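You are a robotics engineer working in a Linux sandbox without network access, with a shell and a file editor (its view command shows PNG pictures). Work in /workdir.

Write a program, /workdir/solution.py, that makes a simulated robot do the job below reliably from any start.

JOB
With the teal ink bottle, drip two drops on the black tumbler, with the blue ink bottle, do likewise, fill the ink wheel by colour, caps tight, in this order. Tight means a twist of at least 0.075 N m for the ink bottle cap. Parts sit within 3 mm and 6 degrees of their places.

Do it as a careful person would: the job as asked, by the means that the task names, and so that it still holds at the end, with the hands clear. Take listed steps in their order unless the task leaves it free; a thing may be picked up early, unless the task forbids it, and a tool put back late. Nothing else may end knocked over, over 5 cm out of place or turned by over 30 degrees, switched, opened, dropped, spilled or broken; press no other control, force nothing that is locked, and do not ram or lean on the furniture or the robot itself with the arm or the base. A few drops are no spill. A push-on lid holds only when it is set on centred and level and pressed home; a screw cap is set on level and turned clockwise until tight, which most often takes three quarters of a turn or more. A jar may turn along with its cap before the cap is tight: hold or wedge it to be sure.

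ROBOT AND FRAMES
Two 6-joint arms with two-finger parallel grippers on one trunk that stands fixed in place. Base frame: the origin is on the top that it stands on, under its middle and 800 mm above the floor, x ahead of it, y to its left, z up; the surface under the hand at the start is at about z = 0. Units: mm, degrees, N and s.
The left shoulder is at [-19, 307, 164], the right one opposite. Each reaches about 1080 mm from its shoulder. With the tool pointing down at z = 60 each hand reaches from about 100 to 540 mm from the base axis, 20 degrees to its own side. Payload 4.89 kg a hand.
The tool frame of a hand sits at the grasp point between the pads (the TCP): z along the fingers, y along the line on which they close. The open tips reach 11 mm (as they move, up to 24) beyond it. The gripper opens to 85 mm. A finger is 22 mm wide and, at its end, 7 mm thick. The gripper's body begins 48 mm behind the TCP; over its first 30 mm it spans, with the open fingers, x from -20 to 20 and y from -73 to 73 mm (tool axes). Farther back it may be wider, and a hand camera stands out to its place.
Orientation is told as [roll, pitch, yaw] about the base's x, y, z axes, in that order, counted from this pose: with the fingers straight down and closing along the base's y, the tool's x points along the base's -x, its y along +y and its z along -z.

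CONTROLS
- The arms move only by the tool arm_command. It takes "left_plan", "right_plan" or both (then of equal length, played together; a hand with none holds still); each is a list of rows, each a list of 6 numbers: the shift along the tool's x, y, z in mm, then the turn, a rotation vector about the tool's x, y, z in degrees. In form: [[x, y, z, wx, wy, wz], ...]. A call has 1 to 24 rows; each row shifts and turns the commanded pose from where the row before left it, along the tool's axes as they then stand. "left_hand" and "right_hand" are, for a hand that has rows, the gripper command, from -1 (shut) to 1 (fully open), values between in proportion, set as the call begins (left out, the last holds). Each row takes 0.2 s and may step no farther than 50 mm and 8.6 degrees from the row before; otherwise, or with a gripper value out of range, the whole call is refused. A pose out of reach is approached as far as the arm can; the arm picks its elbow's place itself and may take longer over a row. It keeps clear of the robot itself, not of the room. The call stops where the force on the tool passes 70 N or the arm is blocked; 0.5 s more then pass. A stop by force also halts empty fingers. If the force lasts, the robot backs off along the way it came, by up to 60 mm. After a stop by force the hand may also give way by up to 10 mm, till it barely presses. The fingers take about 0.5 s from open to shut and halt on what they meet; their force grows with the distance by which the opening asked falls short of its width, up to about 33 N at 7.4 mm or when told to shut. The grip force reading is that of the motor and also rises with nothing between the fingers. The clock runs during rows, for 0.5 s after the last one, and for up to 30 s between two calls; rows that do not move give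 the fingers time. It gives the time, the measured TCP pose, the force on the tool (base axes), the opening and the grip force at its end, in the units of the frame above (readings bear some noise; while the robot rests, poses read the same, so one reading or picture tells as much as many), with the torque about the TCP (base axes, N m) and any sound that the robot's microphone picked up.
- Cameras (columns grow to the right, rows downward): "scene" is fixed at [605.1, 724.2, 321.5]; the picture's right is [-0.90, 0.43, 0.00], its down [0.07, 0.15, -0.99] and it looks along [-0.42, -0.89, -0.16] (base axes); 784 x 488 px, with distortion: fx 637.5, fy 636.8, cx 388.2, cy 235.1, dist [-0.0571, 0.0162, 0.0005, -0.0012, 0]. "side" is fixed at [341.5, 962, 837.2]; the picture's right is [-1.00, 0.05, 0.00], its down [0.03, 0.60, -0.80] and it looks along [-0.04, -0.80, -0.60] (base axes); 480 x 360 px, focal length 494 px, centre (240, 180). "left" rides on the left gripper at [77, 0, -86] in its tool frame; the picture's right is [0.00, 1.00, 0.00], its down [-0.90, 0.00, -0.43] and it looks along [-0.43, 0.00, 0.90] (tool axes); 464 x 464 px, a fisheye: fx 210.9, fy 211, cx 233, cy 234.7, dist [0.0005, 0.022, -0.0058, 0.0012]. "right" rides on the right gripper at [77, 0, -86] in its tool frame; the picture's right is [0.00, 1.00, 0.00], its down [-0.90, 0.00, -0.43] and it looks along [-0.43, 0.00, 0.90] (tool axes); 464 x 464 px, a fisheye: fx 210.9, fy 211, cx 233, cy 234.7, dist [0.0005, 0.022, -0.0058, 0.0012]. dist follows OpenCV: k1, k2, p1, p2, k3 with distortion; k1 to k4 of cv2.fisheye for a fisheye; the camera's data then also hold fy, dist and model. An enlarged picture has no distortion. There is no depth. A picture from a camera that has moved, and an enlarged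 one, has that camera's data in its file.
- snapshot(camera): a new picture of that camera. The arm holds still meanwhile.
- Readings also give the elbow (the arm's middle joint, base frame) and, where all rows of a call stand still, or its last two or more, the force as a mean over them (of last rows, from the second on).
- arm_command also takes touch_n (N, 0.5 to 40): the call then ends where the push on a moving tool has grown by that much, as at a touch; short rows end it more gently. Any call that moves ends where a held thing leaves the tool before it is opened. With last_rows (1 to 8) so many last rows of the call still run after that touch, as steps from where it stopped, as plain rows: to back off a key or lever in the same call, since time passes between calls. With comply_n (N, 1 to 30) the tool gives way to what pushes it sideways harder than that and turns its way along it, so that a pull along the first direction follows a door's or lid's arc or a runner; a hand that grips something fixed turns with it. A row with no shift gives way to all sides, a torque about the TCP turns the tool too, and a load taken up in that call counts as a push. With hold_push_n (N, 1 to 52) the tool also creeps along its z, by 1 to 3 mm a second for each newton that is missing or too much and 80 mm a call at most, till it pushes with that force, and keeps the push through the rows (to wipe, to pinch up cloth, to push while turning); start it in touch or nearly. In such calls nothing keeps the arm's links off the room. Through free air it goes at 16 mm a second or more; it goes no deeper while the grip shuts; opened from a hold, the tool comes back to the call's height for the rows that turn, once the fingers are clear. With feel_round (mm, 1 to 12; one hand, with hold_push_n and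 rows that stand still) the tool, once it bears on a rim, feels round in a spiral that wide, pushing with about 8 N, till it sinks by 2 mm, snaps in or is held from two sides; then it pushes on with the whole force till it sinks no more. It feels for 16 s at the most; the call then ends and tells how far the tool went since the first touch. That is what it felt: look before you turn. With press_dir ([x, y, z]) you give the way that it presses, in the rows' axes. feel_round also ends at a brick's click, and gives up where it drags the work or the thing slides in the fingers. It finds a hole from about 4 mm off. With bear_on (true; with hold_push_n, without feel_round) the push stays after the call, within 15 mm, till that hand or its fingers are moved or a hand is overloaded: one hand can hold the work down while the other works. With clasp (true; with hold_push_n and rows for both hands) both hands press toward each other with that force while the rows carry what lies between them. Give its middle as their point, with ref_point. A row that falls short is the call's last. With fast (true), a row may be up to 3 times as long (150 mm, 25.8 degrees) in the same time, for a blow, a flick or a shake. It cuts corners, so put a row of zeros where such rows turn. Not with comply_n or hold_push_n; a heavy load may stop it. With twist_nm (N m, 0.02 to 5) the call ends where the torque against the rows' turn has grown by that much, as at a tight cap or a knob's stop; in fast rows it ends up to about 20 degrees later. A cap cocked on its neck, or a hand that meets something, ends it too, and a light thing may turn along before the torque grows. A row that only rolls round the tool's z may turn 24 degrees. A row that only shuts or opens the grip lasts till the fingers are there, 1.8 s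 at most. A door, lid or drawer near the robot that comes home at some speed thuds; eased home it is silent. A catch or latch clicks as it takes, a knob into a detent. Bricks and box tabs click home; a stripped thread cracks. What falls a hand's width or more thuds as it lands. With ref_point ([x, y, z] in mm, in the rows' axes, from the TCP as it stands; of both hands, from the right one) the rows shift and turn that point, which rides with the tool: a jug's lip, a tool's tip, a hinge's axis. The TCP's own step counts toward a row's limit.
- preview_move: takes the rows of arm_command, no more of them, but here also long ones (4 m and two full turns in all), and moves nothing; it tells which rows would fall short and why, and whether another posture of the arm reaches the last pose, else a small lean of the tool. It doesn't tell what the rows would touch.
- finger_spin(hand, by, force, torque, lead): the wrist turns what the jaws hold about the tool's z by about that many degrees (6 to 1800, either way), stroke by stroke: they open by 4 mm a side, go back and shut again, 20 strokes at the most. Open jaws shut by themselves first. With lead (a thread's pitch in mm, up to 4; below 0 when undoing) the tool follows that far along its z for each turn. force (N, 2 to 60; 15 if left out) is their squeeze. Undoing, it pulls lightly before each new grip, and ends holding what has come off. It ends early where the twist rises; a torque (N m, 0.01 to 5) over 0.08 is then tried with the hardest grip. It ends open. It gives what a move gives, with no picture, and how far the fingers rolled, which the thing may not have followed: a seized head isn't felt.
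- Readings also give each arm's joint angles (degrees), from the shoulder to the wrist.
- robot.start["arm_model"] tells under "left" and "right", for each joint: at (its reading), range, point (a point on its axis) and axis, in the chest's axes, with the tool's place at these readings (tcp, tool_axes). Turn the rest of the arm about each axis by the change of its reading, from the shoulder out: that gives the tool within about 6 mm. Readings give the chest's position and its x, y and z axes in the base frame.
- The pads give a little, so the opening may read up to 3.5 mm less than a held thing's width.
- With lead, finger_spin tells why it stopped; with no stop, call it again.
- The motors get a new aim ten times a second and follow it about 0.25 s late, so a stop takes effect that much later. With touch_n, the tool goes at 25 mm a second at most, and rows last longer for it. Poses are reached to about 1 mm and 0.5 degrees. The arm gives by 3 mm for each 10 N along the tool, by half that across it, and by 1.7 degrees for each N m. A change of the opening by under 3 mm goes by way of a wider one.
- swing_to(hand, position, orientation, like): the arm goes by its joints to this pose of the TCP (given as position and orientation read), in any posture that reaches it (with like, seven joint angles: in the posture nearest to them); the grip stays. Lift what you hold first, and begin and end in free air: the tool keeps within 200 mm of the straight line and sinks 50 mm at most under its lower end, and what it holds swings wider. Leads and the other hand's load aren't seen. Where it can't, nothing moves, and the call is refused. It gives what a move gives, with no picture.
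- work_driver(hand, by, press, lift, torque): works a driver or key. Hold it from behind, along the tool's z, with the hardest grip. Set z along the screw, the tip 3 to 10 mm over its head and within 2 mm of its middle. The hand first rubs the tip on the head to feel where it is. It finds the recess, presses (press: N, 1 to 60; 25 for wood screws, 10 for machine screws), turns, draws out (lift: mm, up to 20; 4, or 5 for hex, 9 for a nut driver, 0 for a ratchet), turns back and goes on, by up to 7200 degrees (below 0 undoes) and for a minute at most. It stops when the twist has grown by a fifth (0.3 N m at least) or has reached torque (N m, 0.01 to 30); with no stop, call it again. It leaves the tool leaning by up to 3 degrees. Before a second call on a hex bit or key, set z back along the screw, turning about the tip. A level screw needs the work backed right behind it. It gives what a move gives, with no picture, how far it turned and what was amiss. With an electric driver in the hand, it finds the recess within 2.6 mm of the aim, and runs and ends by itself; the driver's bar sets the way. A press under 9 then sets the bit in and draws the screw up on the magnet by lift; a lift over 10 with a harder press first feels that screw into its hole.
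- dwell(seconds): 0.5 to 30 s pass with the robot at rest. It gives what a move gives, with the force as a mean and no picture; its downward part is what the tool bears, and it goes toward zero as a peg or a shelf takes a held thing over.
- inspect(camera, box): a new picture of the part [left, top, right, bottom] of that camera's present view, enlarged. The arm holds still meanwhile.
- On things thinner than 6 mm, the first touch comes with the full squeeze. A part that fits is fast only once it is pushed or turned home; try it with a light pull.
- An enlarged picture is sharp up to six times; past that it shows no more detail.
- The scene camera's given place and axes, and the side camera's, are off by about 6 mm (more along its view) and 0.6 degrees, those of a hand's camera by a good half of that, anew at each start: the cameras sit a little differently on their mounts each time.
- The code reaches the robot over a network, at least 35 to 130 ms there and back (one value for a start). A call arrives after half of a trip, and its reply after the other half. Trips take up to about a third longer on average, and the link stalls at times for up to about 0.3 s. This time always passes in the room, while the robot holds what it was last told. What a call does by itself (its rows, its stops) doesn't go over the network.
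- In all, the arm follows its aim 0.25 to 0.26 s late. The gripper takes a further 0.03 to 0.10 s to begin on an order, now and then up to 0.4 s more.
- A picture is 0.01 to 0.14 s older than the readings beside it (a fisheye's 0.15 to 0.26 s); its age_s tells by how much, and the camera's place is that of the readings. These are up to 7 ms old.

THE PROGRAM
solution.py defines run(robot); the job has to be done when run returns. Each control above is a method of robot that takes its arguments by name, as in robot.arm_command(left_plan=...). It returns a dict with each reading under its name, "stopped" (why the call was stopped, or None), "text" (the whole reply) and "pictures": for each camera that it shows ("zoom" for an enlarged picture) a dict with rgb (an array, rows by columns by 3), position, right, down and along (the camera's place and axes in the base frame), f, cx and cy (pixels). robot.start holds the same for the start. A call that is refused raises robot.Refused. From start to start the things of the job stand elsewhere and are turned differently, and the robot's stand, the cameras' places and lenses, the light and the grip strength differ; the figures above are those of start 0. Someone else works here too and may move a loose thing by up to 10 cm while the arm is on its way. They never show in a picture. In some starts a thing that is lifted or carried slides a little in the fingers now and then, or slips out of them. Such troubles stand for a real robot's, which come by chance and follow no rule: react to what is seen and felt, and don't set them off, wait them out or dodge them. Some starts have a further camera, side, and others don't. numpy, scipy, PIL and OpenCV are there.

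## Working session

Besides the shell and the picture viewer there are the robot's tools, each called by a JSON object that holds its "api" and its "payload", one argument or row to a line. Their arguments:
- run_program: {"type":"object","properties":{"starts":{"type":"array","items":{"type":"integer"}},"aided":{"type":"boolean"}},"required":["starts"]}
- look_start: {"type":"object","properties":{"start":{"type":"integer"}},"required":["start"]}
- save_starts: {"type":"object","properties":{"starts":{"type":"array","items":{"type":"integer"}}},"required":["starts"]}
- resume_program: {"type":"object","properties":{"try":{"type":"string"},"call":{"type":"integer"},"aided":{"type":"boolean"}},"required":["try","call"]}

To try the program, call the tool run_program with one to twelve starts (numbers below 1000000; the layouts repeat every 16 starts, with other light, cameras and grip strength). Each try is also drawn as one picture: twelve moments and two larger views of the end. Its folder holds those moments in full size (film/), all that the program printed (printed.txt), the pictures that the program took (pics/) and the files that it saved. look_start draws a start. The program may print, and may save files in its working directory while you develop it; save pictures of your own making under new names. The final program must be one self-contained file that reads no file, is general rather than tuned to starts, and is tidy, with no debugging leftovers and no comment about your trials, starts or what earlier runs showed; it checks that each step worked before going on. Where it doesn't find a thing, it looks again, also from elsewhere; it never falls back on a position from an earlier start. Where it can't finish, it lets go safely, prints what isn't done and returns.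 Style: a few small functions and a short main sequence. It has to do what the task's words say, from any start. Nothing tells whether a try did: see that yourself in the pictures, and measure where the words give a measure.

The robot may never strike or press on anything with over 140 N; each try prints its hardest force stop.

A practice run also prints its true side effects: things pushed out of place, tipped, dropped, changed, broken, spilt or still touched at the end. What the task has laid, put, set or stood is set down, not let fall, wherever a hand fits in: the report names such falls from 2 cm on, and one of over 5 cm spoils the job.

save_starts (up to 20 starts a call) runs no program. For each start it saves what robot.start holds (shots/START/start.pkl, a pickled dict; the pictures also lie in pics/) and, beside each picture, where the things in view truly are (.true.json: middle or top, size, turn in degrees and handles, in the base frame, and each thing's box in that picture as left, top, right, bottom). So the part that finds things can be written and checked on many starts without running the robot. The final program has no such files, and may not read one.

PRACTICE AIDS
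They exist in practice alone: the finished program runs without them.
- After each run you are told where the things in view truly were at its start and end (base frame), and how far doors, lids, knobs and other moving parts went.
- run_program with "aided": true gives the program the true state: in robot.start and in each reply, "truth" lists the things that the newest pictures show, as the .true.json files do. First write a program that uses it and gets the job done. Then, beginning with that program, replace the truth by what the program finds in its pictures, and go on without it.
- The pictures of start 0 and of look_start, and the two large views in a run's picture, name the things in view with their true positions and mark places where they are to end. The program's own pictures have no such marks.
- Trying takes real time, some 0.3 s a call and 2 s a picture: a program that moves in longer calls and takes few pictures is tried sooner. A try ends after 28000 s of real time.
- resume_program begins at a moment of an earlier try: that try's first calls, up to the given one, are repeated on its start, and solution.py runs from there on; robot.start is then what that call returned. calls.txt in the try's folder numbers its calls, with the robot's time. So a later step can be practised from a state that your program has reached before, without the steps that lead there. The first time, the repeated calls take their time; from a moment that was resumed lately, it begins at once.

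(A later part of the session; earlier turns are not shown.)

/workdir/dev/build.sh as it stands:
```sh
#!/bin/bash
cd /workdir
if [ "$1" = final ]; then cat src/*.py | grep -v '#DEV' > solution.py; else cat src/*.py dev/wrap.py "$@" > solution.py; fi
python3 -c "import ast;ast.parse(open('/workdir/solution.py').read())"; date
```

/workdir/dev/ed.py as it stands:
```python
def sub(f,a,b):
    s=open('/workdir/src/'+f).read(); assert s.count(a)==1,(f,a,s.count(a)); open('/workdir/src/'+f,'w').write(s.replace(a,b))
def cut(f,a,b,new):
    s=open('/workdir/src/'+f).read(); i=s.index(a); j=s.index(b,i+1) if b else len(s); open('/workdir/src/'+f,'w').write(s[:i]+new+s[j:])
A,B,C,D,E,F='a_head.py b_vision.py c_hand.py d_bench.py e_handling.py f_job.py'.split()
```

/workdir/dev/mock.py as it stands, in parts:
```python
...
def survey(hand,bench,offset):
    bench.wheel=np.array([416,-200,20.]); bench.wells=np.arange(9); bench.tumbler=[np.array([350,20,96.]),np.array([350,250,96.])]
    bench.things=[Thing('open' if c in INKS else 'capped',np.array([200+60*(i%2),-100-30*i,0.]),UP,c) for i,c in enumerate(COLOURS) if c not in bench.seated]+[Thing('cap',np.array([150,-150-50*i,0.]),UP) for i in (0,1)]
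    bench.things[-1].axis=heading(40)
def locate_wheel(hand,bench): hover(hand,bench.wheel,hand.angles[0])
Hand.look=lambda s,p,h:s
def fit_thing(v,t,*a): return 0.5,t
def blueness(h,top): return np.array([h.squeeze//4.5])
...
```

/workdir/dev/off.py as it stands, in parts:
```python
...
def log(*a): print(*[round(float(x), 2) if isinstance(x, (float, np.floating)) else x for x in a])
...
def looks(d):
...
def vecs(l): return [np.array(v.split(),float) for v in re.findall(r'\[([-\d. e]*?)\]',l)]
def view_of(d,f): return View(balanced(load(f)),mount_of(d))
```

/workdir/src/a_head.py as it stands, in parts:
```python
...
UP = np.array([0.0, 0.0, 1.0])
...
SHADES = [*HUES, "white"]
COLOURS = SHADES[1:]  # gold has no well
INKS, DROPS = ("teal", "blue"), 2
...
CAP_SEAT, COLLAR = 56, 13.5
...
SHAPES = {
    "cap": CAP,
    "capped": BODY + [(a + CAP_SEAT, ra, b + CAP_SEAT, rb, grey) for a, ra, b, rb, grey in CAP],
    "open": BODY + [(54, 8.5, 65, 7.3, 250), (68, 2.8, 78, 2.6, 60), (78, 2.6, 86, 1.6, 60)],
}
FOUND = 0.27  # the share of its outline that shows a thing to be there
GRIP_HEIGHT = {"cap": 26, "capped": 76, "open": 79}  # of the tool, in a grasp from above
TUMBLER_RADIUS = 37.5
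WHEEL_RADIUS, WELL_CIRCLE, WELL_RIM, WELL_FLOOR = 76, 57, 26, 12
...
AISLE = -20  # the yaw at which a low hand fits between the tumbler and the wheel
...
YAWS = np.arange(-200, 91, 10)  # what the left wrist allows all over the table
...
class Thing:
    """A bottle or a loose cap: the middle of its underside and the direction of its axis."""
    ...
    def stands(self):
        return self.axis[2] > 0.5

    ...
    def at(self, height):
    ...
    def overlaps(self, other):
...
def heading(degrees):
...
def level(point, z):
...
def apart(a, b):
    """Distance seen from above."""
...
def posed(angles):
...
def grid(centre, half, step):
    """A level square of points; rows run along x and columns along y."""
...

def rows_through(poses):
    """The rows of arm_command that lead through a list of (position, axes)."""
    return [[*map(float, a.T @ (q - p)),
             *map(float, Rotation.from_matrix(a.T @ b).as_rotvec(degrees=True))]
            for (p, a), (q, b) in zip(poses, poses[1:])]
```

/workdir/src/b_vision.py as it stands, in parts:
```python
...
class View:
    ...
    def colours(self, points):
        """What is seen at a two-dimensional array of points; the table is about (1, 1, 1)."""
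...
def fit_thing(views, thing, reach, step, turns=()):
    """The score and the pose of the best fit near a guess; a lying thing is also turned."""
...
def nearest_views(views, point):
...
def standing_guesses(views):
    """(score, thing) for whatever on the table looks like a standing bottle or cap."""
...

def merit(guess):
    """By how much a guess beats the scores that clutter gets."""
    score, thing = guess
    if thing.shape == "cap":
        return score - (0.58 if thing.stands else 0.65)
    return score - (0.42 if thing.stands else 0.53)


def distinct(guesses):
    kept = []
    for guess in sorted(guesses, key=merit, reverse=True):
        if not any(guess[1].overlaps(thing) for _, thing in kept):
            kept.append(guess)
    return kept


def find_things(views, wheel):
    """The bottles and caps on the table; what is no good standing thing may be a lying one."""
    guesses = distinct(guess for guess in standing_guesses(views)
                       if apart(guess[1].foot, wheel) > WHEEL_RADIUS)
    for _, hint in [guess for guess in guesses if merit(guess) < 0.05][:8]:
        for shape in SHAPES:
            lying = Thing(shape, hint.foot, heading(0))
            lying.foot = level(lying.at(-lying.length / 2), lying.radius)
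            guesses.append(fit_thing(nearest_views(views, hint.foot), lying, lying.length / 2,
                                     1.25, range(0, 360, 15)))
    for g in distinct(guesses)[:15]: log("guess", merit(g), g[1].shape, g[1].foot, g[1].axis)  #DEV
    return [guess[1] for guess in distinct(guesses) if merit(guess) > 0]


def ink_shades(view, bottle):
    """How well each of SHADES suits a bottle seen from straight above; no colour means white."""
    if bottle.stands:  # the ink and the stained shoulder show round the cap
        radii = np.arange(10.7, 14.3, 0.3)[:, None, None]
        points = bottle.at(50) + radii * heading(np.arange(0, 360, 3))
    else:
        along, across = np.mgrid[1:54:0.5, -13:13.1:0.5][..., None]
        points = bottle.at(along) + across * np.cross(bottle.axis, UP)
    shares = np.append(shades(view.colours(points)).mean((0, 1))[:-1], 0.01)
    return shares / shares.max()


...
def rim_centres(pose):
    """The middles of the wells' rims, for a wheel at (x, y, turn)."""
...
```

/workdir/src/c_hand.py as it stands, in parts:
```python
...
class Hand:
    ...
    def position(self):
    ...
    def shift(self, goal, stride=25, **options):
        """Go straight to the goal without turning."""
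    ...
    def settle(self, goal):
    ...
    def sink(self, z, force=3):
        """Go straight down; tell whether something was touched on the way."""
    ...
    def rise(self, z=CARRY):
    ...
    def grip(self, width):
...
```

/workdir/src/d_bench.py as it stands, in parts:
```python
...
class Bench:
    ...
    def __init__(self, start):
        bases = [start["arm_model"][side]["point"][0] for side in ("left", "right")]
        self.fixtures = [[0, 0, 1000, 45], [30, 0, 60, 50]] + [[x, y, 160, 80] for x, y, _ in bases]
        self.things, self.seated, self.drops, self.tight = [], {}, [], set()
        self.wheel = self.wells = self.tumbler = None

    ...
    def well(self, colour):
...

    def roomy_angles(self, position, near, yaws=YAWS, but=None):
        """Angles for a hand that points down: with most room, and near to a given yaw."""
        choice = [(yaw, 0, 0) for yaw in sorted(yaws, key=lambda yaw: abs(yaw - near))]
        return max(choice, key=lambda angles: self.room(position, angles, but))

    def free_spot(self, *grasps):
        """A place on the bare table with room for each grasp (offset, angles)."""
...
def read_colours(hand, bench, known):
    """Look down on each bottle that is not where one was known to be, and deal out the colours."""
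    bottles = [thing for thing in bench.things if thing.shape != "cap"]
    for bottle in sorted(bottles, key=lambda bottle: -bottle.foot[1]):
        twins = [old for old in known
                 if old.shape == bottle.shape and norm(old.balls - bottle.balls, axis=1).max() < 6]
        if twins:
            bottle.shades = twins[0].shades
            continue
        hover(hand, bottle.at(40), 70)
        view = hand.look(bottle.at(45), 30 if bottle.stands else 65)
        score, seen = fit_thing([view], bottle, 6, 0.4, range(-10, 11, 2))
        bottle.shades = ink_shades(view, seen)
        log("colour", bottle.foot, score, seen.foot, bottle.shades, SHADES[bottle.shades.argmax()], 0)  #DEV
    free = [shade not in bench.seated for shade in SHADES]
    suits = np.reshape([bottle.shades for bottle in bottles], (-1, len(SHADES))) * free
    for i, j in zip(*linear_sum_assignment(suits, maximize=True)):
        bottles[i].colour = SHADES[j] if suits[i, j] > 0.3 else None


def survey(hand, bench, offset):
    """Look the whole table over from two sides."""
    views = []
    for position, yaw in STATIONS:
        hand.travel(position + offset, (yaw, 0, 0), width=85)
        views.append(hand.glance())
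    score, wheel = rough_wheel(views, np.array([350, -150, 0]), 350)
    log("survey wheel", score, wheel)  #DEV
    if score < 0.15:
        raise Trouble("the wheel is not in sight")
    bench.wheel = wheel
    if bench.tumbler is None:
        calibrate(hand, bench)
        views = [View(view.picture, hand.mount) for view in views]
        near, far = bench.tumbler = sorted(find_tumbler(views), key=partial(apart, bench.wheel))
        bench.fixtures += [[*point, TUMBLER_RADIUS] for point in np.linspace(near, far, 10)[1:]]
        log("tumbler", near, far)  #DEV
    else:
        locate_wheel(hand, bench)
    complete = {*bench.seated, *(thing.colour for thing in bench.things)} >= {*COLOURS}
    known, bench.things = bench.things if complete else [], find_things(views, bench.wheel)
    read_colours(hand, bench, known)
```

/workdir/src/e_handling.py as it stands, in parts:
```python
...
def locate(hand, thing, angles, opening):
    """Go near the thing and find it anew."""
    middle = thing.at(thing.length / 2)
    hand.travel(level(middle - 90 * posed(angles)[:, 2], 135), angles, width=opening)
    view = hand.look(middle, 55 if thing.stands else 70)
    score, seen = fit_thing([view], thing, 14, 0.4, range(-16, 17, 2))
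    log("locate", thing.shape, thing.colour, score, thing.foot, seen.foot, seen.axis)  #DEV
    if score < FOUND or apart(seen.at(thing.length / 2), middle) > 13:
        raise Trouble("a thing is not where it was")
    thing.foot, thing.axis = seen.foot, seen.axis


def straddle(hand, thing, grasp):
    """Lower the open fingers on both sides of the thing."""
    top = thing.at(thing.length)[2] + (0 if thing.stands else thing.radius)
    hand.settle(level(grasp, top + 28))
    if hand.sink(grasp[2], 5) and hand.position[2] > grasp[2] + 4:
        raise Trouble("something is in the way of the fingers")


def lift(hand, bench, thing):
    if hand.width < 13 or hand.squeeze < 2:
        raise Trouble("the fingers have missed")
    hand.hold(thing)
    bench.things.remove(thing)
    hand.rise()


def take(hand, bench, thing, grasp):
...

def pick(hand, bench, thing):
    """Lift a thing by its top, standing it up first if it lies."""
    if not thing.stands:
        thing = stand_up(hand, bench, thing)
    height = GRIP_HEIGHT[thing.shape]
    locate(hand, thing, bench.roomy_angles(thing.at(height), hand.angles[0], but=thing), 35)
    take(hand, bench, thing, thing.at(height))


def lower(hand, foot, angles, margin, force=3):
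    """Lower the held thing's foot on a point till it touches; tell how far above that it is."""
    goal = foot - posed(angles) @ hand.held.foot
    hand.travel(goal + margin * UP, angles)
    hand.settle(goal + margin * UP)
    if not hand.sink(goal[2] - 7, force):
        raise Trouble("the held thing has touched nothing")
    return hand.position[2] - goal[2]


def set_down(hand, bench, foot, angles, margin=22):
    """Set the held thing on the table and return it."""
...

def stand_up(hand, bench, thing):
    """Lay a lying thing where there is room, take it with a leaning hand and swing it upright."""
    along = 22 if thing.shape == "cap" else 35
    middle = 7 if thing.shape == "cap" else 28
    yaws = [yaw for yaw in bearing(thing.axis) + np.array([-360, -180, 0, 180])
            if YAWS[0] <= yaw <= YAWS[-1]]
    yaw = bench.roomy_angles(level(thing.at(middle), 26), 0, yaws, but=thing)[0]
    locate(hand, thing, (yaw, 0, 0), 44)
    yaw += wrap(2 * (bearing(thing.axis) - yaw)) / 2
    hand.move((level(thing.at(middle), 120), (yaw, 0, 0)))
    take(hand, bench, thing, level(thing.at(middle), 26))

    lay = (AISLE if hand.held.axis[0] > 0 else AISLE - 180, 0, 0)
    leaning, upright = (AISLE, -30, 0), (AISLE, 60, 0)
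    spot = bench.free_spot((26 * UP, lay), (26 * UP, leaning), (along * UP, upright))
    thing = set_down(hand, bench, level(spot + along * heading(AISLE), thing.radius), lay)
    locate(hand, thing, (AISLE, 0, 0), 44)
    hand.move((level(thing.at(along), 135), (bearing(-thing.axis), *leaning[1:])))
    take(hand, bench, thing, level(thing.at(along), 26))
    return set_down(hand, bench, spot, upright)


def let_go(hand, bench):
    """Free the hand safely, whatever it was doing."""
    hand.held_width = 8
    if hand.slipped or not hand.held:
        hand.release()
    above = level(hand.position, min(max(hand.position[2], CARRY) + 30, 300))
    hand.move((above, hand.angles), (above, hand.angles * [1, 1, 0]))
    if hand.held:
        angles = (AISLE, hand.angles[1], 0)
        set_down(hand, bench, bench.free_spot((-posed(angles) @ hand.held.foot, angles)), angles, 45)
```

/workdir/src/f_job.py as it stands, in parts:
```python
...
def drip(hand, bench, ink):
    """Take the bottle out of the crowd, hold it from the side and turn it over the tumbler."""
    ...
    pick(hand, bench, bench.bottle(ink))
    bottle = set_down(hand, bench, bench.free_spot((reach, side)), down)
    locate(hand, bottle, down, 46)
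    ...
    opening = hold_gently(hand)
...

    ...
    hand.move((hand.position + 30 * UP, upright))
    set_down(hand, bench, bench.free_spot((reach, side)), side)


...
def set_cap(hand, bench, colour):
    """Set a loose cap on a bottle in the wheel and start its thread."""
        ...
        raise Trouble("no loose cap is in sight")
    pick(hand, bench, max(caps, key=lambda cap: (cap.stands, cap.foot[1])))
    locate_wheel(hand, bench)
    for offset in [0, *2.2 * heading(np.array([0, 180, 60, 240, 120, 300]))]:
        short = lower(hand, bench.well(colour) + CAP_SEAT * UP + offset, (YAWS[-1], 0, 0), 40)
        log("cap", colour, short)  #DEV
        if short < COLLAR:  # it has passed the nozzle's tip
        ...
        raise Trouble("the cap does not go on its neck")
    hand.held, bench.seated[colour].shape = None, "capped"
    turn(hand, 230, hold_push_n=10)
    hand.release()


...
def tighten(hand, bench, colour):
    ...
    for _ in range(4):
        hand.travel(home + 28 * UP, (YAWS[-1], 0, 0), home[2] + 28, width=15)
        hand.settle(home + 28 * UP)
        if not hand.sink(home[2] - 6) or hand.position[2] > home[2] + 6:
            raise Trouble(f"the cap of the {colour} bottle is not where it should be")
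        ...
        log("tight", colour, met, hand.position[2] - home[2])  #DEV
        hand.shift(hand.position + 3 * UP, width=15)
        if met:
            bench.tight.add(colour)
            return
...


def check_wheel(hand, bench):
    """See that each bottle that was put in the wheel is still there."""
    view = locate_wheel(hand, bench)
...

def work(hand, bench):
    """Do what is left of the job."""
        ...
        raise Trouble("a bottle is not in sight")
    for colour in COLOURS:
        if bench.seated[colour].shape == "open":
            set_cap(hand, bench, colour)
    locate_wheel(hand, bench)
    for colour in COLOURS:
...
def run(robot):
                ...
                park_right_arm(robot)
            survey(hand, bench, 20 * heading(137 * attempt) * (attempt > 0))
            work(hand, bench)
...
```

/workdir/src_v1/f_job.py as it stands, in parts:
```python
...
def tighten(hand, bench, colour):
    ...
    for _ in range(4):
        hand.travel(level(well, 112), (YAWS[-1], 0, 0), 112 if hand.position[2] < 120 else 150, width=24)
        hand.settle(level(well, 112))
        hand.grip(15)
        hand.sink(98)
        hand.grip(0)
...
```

```bash
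cd /workdir && python3 - <<'E'
exec(open('dev/ed.py').read())
sub(A,'''FOUND = 0.27  # the share of its outline that shows a thing to be there
''','''# The shares of its outline that show a thing to be there: from afar (lying, standing), from near.
SPOTTED = {"cap": (0.58, 0.48), "capped": (0.46, 0.36), "open": (0.4, 0.32)}
FOUND = {"cap": 0.5, "capped": 0.27, "open": 0.27}
''')
sub(A,"return self.axis[2] > 0.5","return bool(self.axis[2] > 0.5)")
cut(B,'def merit(','def ink_shades','''def merit(guess):
    score, thing = guess
    return score - SPOTTED[thing.shape][thing.stands]


def distinct(guesses, caps=np.inf):
    """The guesses that no better one overlaps, best first, with so many caps at the most."""
    kept = []
    for score, thing in sorted(guesses, key=merit, reverse=True):
        if (caps or thing.shape != "cap") and not any(thing.overlaps(other) for _, other in kept):
            kept.append((score, thing))
            caps -= thing.shape == "cap"
    return kept


def find_things(views, wheel, caps):
    """The bottles and caps on the table; what is no good standing thing may be a lying one."""
    guesses = [guess for guess in standing_guesses(views)
               if apart(guess[1].foot, wheel) > WHEEL_RADIUS]
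    for _, hint in [guess for guess in distinct(guesses) if merit(guess) < 0.15][:14]:
        for shape in SHAPES:
            lying = Thing(shape, hint.foot, heading(0))
            lying.foot = level(lying.at(-lying.length / 2), lying.radius)
            guesses.append(fit_thing(nearest_views(views, hint.foot), lying, lying.length / 2,
                                     1.25, range(0, 360, 15)))
    for g in distinct(guesses, caps)[:17]: log("guess", merit(g), g[1].shape, g[1].foot, g[1].axis)  #DEV
    return [guess[1] for guess in distinct(guesses, caps) if merit(guess) > 0]


''')
sub(D,'''        self.fixtures = [[0, 0, 1000, 45], [30, 0, 60, 50]] + [[x, y, 160, 80] for x, y, _ in bases]
''','''        self.right_base = bases[1]
        self.fixtures = [[0, 0, 1000, 45], [30, 0, 60, 50]] + [[x, y, 160, 95] for x, y, _ in bases]
''')
sub(D,'''yaws=YAWS, but=None):
        """Angles for a hand that points down: with most room, and near to a given yaw."""
        choice = [(yaw, 0, 0) for''','''yaws=YAWS, tilt=0, but=None):
        """The angles that give the hand most room, and of those the nearest to a given yaw."""
        choice = [(yaw, tilt, 0) for''')
sub(D,'''    free = [shade not in bench.seated for shade in SHADES]
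    suits = np.reshape([bottle.shades for bottle in bottles], (-1, len(SHADES))) * free
''','''    suits = np.zeros((len(bottles), len(SHADES)))
    for rank, bottle in enumerate(bottles):
        possible = [shade not in bench.seated and (shade in INKS) == (bottle.shape == "open")
                    for shade in SHADES]
        suits[rank] = bottle.shades * possible * 0.99 ** rank
''')
sub(D,'''    known, bench.things = bench.things if complete else [], find_things(views, bench.wheel)
''','''    known = bench.things if complete else []
    bench.things = find_things(views, bench.wheel, len(bench.uncapped))
''')
sub(D,'''        self.wheel = self.wells''','''        self.uncapped = list(INKS)
        self.wheel = self.wells''')
sub(E,"score < FOUND or","score < FOUND[thing.shape] or")
sub(E,'''    if hand.sink(grasp[2], 5) and hand.position[2] > grasp[2] + 4:
''','''    hand.sink(grasp[2], 5)
    if hand.position[2] > grasp[2] + 4:
''')
cut(E,'def pick(','def lower(','''def take_by_top(hand, bench, thing, yaw, tilt=0):
    height = GRIP_HEIGHT[thing.shape] + abs(tilt) / 10
    locate(hand, thing, bench.roomy_angles(thing.at(height), yaw, tilt=tilt, but=thing), 35)
    take(hand, bench, thing, thing.at(height))


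def pick(hand, bench, thing):
    """Lift a thing from above; one that lies, or stands too near the other arm, is moved first."""
    if not thing.stands:
        thing = stand_up(hand, bench, thing)
    elif apart(thing.foot, bench.right_base) < 145:
        take_by_top(hand, bench, thing, yaw=-140, tilt=-20)
        thing = set_aside(hand, bench, hand.angles)
    take_by_top(hand, bench, thing, hand.angles[0])


''')
sub(E,'''def stand_up(''','''def set_aside(hand, bench, angles, margin=22):
    spot = bench.free_spot((-posed(angles) @ hand.held.foot, angles))
    return set_down(hand, bench, spot, angles, margin)


def stand_up(''')
sub(E,'''        angles = (AISLE, hand.angles[1], 0)
        set_down(hand, bench, bench.free_spot((-posed(angles) @ hand.held.foot, angles)), angles, 45)
''','''        set_aside(hand, bench, (AISLE, hand.angles[1], 0), 45)
''')
sub(F,"max(caps, key=lambda cap: (cap.stands, cap.foot[1]))","caps[0]")
sub(F,'''    for offset in [0, *2.2 * heading(np.array([0, 180, 60, 240, 120, 300]))]:
        short = lower(hand, bench.well(colour) + CAP_SEAT * UP + offset, (YAWS[-1], 0, 0), 40)
''','''    for poke in range(18):
        short = lower(hand, bench.well(colour) + CAP_SEAT * UP + spiral(poke), (YAWS[-1], 0, 0), 40)
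''')
sub(F,'''    hand.held, bench.seated[colour].shape = None, "capped"
''','''    hand.held, bench.seated[colour].shape = None, "capped"
    bench.uncapped.remove(colour)
''')
sub(F,'''    for colour in COLOURS:
        if bench.seated[colour].shape == "open":
            set_cap(hand, bench, colour)
''','''    while bench.uncapped:
        set_cap(hand, bench, bench.uncapped[0])
''')
sub(F,'''width=15)
        hand.settle(home + 28 * UP)
''','''width=24)
        hand.settle(home + 9 * UP)
        hand.grip(15)
''')
sub(F,"20 * heading(137 * attempt) * (attempt > 0)","10 * spiral(attempt)")
sub(A,'''def rows_through(''','''def spiral(index):
    """Points that cover more and more of the plane round the origin, about 1.8 apart."""
    return np.sqrt(index) * heading(137.5 * index)


def rows_through(''')
E
cat > dev/t25.py <<'E'
exec(open('/workdir/dev/off.py').read())
full,empty=[],[]
for d in sorted(glob.glob('runs/025_*')):
    L=[l for l in looks(d) if l[2].startswith('wheel')]
    for c,f,nxt,T,pose in L[4:9:2]+L[-1:]:
        v=view_of(d,f); w=vecs(nxt)[0]; row=[]
        for p in rim_centres(w):
            s,_=fit_thing([v],Thing('capped',level(p,WELL_FLOOR),UP),3,0.4)
            t=[t['name'] for t in T if 'bottle' in t['name'] and apart(t['centre'],p)<6 and t['centre'][2]<100]
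            k='.' if not t else 'C' if any(n.split()[0] not in INKS for n in t) else 'o'
            dark=v.colours(grid(level(p,WELL_FLOOR+80),2,1)).mean()
            row.append('%s%.2f/%.1f'%(k,s,dark))
        print(d[-2:],c,' '.join(row))
E
python3 dev/t25.py
```

```text
34 212 .0.18/0.6 .0.25/0.8 .0.22/0.8 C0.34/0.2 C0.31/0.2 .0.23/0.7 .0.18/0.6 o0.13/0.3 o0.10/0.4
34 240 C0.28/0.2 C0.39/0.4 .0.20/0.7 C0.36/0.2 C0.31/0.2 .0.25/0.7 .0.17/0.6 o0.12/0.3 o0.10/0.3
34 267 C0.29/0.2 C0.37/0.4 C0.36/0.4 C0.35/0.3 C0.31/0.2 .0.25/0.6 C0.34/0.3 o0.13/0.3 o0.09/0.3
34 397 C0.34/0.3 C0.39/0.4 C0.37/0.3 C0.30/0.2 C0.31/0.2 C0.41/0.3 C0.41/0.3 C0.37/0.2 C0.39/0.2
36 212 .0.16/0.6 .0.24/0.8 .0.21/0.8 C0.34/0.2 C0.34/0.2 .0.24/0.7 .0.18/0.6 o0.08/0.3 o0.07/0.3
36 239 .0.14/0.6 .0.20/0.8 C0.40/0.4 C0.36/0.2 C0.33/0.2 .0.24/0.7 C0.38/0.3 o0.08/0.3 o0.06/0.3
36 265 C0.33/0.2 C0.36/0.4 C0.36/0.3 C0.37/0.2 C0.33/0.2 .0.26/0.7 C0.36/0.3 o0.09/0.2 o0.08/0.2
36 387 C0.33/0.3 C0.40/0.4 C0.39/0.3 C0.28/0.2 C0.31/0.2 C0.41/0.3 C0.41/0.3 C0.39/0.2 C0.37/0.2
37 198 .0.18/0.5 .0.24/0.7 .0.22/0.6 C0.37/0.2 C0.38/0.2 .0.22/0.8 .0.12/0.8 o0.11/0.3 o0.08/0.3
37 225 .0.16/0.6 C0.32/0.3 .0.21/0.7 C0.38/0.2 C0.37/0.2 .0.22/0.7 C0.41/0.3 o0.12/0.3 o0.09/0.3
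37 251 C0.33/0.2 C0.37/0.3 C0.40/0.3 C0.40/0.2 C0.38/0.2 .0.22/0.7 C0.39/0.3 o0.11/0.3 o0.10/0.3
37 401 C0.37/0.2 C0.40/0.4 C0.41/0.3 C0.34/0.2 C0.35/0.2 C0.45/0.3 C0.45/0.3 C0.39/0.2 C0.38/0.2
38 190 .0.17/0.6 .0.23/0.8 .0.21/0.8 C0.39/0.2 C0.29/0.2 .0.24/0.7 .0.17/0.6 o0.10/0.3 o0.10/0.3
38 214 C0.33/0.2 .0.22/0.7 C0.36/0.3 C0.41/0.2 C0.28/0.2 .0.24/0.7 .0.16/0.6 o0.12/0.2 o0.08/0.2
38 241 C0.36/0.2 C0.41/0.3 C0.36/0.3 C0.41/0.2 C0.28/0.2 .0.24/0.6 C0.38/0.3 o0.11/0.3 o0.08/0.2
38 373 C0.35/0.3 C0.42/0.4 C0.37/0.2 C0.33/0.2 C0.34/0.2 C0.44/0.2 C0.46/0.3 C0.42/0.2 C0.36/0.2
40 209 .0.18/0.6 .0.22/0.9 .0.19/0.9 C0.38/0.3 C0.33/0.2 .0.24/0.7 .0.19/0.4 o0.11/0.3 o0.12/0.3
40 236 .0.17/0.5 .0.21/0.8 C0.40/0.5 C0.39/0.3 C0.35/0.3 .0.24/0.6 C0.37/0.3 o0.12/0.2 o0.10/0.2
40 261 C0.36/0.2 C0.41/0.4 C0.41/0.4 C0.38/0.3 C0.35/0.2 .0.24/0.5 C0.38/0.2 o0.11/0.2 o0.10/0.2
40 364 C0.38/0.3 C0.39/0.4 C0.41/0.3 C0.36/0.2 C0.30/0.2 C0.44/0.3 C0.45/0.3 C0.38/0.3 C0.36/0.2
41 208 .0.16/0.7 .0.22/0.9 .0.19/0.8 C0.37/0.2 C0.30/0.2 .0.22/0.6 .0.16/0.6 o0.10/0.2 o0.09/0.3
41 235 .0.15/0.5 C0.37/0.4 C0.36/0.4 C0.36/0.3 C0.31/0.2 .0.21/0.8 .0.13/0.7 o0.07/0.2 o0.08/0.3
41 262 C0.33/0.2 C0.40/0.4 C0.38/0.3 C0.36/0.2 C0.31/0.2 .0.22/0.7 C0.42/0.2 o0.07/0.2 o0.10/0.3
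41 406 C0.35/0.2 C0.43/0.3 C0.43/0.3 C0.36/0.2 C0.30/0.2 C0.43/0.3 C0.46/0.3 C0.38/0.2 C0.37/0.2
42 194 .0.17/0.6 .0.25/0.8 .0.23/0.7 C0.35/0.2 C0.28/0.2 .0.23/0.7 .0.17/0.6 o0.13/0.3 o0.10/0.3
42 222 .0.17/0.4 C0.36/0.4 .0.21/0.7 C0.36/0.2 C0.31/0.2 .0.23/0.7 C0.40/0.3 o0.14/0.3 o0.11/0.3
42 263 C0.37/0.3 C0.43/0.5 C0.46/0.4 C0.37/0.2 C0.30/0.2 .0.24/0.6 C0.39/0.3 o0.15/0.3 o0.08/0.3
42 310 C0.37/0.3 C0.43/0.6 C0.45/0.4 C0.36/0.3 C0.31/0.2 .0.25/0.6 C0.40/0.3 o0.15/0.3 o0.09/0.3
43 151 .0.13/0.7 .0.23/0.9 .0.20/0.8 .0.17/0.7 .0.22/0.9 .0.24/0.8 .0.11/0.7 .0.19/0.7 .0.17/0.6
```

```bash
cd /workdir && for d in runs/025_*; do grep '^tight' $d/log.txt | awk '{printf "%s:%s ",substr($2,1,2),$4} END{print ""}'; done; python3 dev/show.py 025_start40 268 335 | cut -c1-150 | sed -n '1,24p;62,84p'
```

```text
re:0.3 or:0.2 ye:0.3 gr:0.3 te:0.1 bl:0.2 pu:0.3 pi:0.4 wh:0.2 
re:0.5 or:0.1 ye:0.3 gr:0.3 te:0.3 bl:0.5 pu:0.3 pi:0.2 wh:0.2 
re:0.4 or:0.2 ye:0.3 gr:0.3 te:0.2 bl:0.2 pu:0.2 pi:0.2 wh:0.2 
re:0.4 or:0.1 ye:0.2 gr:0.2 te:0.3 bl:0.1 pu:0.3 pi:0.4 wh:0.4 
re:0.4 or:0.2 ye:0.1 gr:0.4 te:0.7 bl:0.3 pu:0.4 pi:0.2 wh:0.1 
re:0.5 or:0.2 ye:0.2 gr:0.3 te:0.4 bl:0.0 pu:0.5 pi:0.2 wh:0.2 


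#268 plan=4 t 413.6 [159. -182.5 63.1] [0.1 0.1 -50.1] F [0. -0.3 -0.5] M 0.0 w 35.3 g 0.0 
#269 plan=2 t 414.6 [160.4 -182.1 62.2] [0.1 0.1 -50.1] F [-0.8 -0.2 0.4] M -0.01 w 35.3 g 0.0 
#270 plan=9 touch_n=5 t 417.1 [160.1 -182.9 25.3] [0.1 0.1 -50.1] F [-0.2 0.4 -0.8] M 0.03 w 35.3 g 0.1 
#271 plan=1 hand=0.0 t 418.1 [160.1 -182.9 25.2] [0.1 0.1 -50.1] F [-0.5 -0.4 -0.1] M -0.02 w 21.9 g 22.8 
#272 plan=8 t 420.3 [160.8 -182.6 191.4] [0.1 0.1 -50.1] F [0.1 0. 0.2] M 0.03 w 21.9 g 22.7 
#273 plan=8 t 422.5 [467. -260.6 199.3] [-0.2 -0.2 -50.1] F [-1. 0.4 0.2] M -0.02 w 21.9 g 22.5 
#274 inspect 
wheel 0.36 [415.93 -201.2 20.32] [0.48 0.48 0.54 0.42 0. 0.59 0.46 0.42 0.41] 
#275 plan=23 t 428.4 [466.7 -219.3 132.8] [0. 0. 90.1] F [0.1 0.9 -0.2] M 0.0 w 21.9 g 22.3 
#276 plan=2 t 429.4 [469.6 -219.5 133.1] [0. 0. 90.1] F [-0.2 -0.4 -0.1] M 0.03 w 21.9 g 22.7 
#277 plan=11 touch_n=3 t 431.7 [470.3 -219.6 103.4] [0. 0. 90.1] F [-0.3 0.1 0.9] M 0.0 w 21.9 g 22.7 STOP r 8  force on the t 
cap teal 10.2 
#278 plan=2 hold_push_n=8 feel_round=3.5 t 435.8 [468.4 -219. 95.4] [0. 0. 90.1] F [0.5 0. 1.3] M -0.01 w 21.9 g 22.9 STOP r 2 (left hand): it sank an
#279 plan=24 hold_push_n=10 t 441.2 [468.7 -220. 93.2] [0.4 0.3 -139.8] F [-0.6 1. 9.5] M -0.02 w 21.8 g 22.7 
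#280 plan=1 hand=28.8 t 442.8 [468.7 -220.1 93.4] [0.4 0.3 -139.9] F [-0.7 -0.7 -0.3] M 0.01 w 29.0 g 0.0 
#281 plan=15 hand=35.0 t 446.4 [164. -232.7 131.7] [-0.2 -0.5 -139.9] F [-0.2 0.1 -0.2] M 0.01 w 34.8 g 0.0 
#282 inspect 
locate cap None 0.68 [162.5 -233.75 0.] [161.78 -233.74 0.] [0. 0. 1.] 
#283 plan=4 t 448.2 [161.6 -233.5 61.] [-0.2 -0.5 -139.9] F [0.3 0.9 0.8] M 0.0 w 34.8 g 0.2 
#284 plan=9 touch_n=5 t 450.7 [160.9 -233.6 26.7] [-0.2 -0.5 -139.9] F [0.9 -0.4 0.5] M -0.01 w 34.8 g 0.0 
#285 plan=1 hand=0.0 t 451.7 [160.9 -233.6 26.7] [-0.2 -0.5 -139.9] F [0. -0.2 -0.3] M 0.04 w 21.9 g 22.7 
#286 plan=8 t 453.9 [160. -234.9 189.9] [-0.2 -0.5 -139.9] F [-0.4 -0.4 -0.2] M 0.02 w 21.9 g 22.6 
#287 plan=6 t 455.7 [357.5 -249.6 199.4] [0. 0.2 -139.9] F [-0.1 0.2 0.1] M 0.01 w 21.9 g 22.4 
#288 inspect 
#320 plan=2 t 518.3 [469.3 -180.6 133.3] [0. 0.3 90.] F [-0.7 0. 0.1] M 0.0 w 15.0 g 0.1 
#321 plan=8 touch_n=3 t 520.4 [470.8 -181.1 105.8] [0. 0.2 90.] F [-0.4 -0.2 1.8] M 0.02 w 15.0 g 0.4 STOP r 8  force on the t 
#322 plan=1 hand=0.0 t 521.4 [470.8 -181.1 106.1] [0. 0.2 90.] F [-0.4 0.1 2.4] M 0.03 w 12.8 g 22.8 
#323 plan=3 hold_push_n=40 bear_on=True t 522.6 [471.5 -182.3 105.3] [0. 0.6 90.] F [-5.4 2.7 33.8] M 0.02 w 12.8 g 22.8 
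#324 plan=24 hold_push_n=40 twist_nm=0.13 t 524.5 [471.6 -182.4 105.9] [-0.1 0.4 87.7] F [-1.1 0.4 3.8] M -0.04 w 12.8 g 22.1 STOP r 6  torque grew by
tight green True 0.4 
#325 plan=2 hand=15.0 t 525.5 [471.9 -182.7 108.2] [-0.1 0.4 87.7] F [0.3 0.8 0.3] M 0.01 w 14.7 g 0.1 
#326 plan=4 hand=15.0 t 527.0 [468.7 -218.8 130.8] [-0.2 0.2 89.7] F [0.4 -0.6 0.3] M -0.03 w 14.7 g 0.0 
#327 plan=2 t 528.1 [470.4 -220.5 134.2] [-0.2 0.3 89.7] F [0.5 -1.1 -0.2] M 0.02 w 14.7 g 0.0 
#328 plan=2 t 529.1 [469. -221. 134.1] [-0.2 0.3 89.7] F [0.7 -0.4 -0.3] M 0.0 w 14.7 g 0.0 
#329 plan=8 touch_n=3 t 531.2 [468.6 -222.1 106.7] [-0.2 0.3 89.7] F [0.1 0. 0.6] M -0.06 w 14.7 g 0.0 STOP r 8  force on the t 
#330 plan=1 hand=0.0 t 532.8 [468.6 -222.1 106.9] [-0.2 0.3 89.7] F [-0.1 1.4 -0.3] M -0.02 w 11.3 g 20.5 
#331 plan=3 hold_push_n=40 bear_on=True t 534.0 [470. -223.1 106.] [-0.4 0.6 89.7] F [-2.7 2.3 32.9] M -0.01 w 11.3 g 20.9 
#332 plan=24 hold_push_n=40 twist_nm=0.13 t 539.2 [470. -221.8 106.2] [0.3 -0.3 -42.3] F [-0.9 1.4 4.3] M -0.01 w 11.3 g 20.4 STOP r 21  torque grew b
tight teal True 0.7 
#333 plan=2 hand=15.0 t 540.3 [469.9 -222.2 108.] [0.3 -0.3 -42.4] F [0.7 0.1 -0.3] M -0.02 w 14.5 g 0.1 
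#334 plan=21 hand=15.0 t 545.1 [445.3 -250.4 133.9] [0. -0.1 90.2] F [0. -0.1 0.3] M 0.0 w 14.5 g 0.1 
#335 plan=2 t 546.1 [444.2 -249.8 133.7] [0. -0.1 90.2] F [-0.4 0.3 0.6] M 0.0 w 14.5 g 0.1 
```

```bash
cd /workdir && python3 - <<'E'
exec(open('dev/ed.py').read())
cut(F,'def check_wheel(','def work(','')
sub(F,"    check_wheel(hand, bench)\n","    hand.rise()\n")
sub(F,'''        hand.shift(hand.position + 3 * UP, width=15)
        if met:
''','''        down = hand.position[2] < home[2] + 2
        hand.shift(hand.position + 3 * UP, width=24)
        if met and down:
''')
sub(F,'''    bottle = set_down(hand, bench, bench.free_spot((reach, side)), down)''','''    bottle = set_down(hand, bench, bench.free_spot((reach, side)), down)''')
sub(F,'''    set_down(hand, bench, bench.free_spot((reach, side)), side)''','''    set_aside(hand, bench, side)''')
E
sed -i 's/def fit_thing(v,t,\*a): return 0.5,t/def fit_thing(v,t,*a): return 0.7,t/; s/    bench.things\[-1\].axis=heading(40)/    bench.things[-1].axis=heading(40); bench.things[-3].foot[:2]=(180,-400)/' dev/mock.py
python3 dev/mock.py 2>&1 | tail -32; dev/build.sh
```

```text
Done.
573.7999999999994 284
Trouble: force
Traceback (most recent call last):
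  File "/workdir/dev/mock.py", line 33, in <module>
    r=R(); run(r); print(r.t,r.n)
           ~~~^^^
  File "<string>", line 966, in run
  File "/workdir/dev/mock.py", line 25, in survey
    bench.things[-1].axis=heading(40); bench.things[-3].foot[:2]=(180,-400)
                                       ~~~~~~~~~~~~^^^^
IndexError: list index out of range
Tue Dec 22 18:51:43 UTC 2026
```

```bash
cd /workdir && sed -i 's/bench.things\[-3\].foot/bench.things[0].foot/' dev/mock.py; python3 dev/mock.py 2>&1 | grep -v "Trouble: force" | tail -22
```

```text
Done.
571.5999999999995 283
Done.
602.3999999999994 297
Not done: tightening the pink cap, tightening the white cap
585.5999999999997 293
Not done: seating the red bottle, seating the purple bottle, seating the pink bottle, seating the white bottle, tightening the red cap, tightening the orange cap, tightening the yellow cap, tightening the green cap, tightening the teal cap, tightening the blue cap, tightening the purple cap, tightening the pink cap, tightening the white cap
260.80000000000024 140
Not done: seating the red bottle, seating the pink bottle, seating the white bottle, tightening the red cap, tightening the orange cap, tightening the yellow cap, tightening the green cap, tightening the teal cap, tightening the blue cap, tightening the purple cap, tightening the pink cap, tightening the white cap
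271.0000000000002 145
Done.
573.3999999999994 286
```

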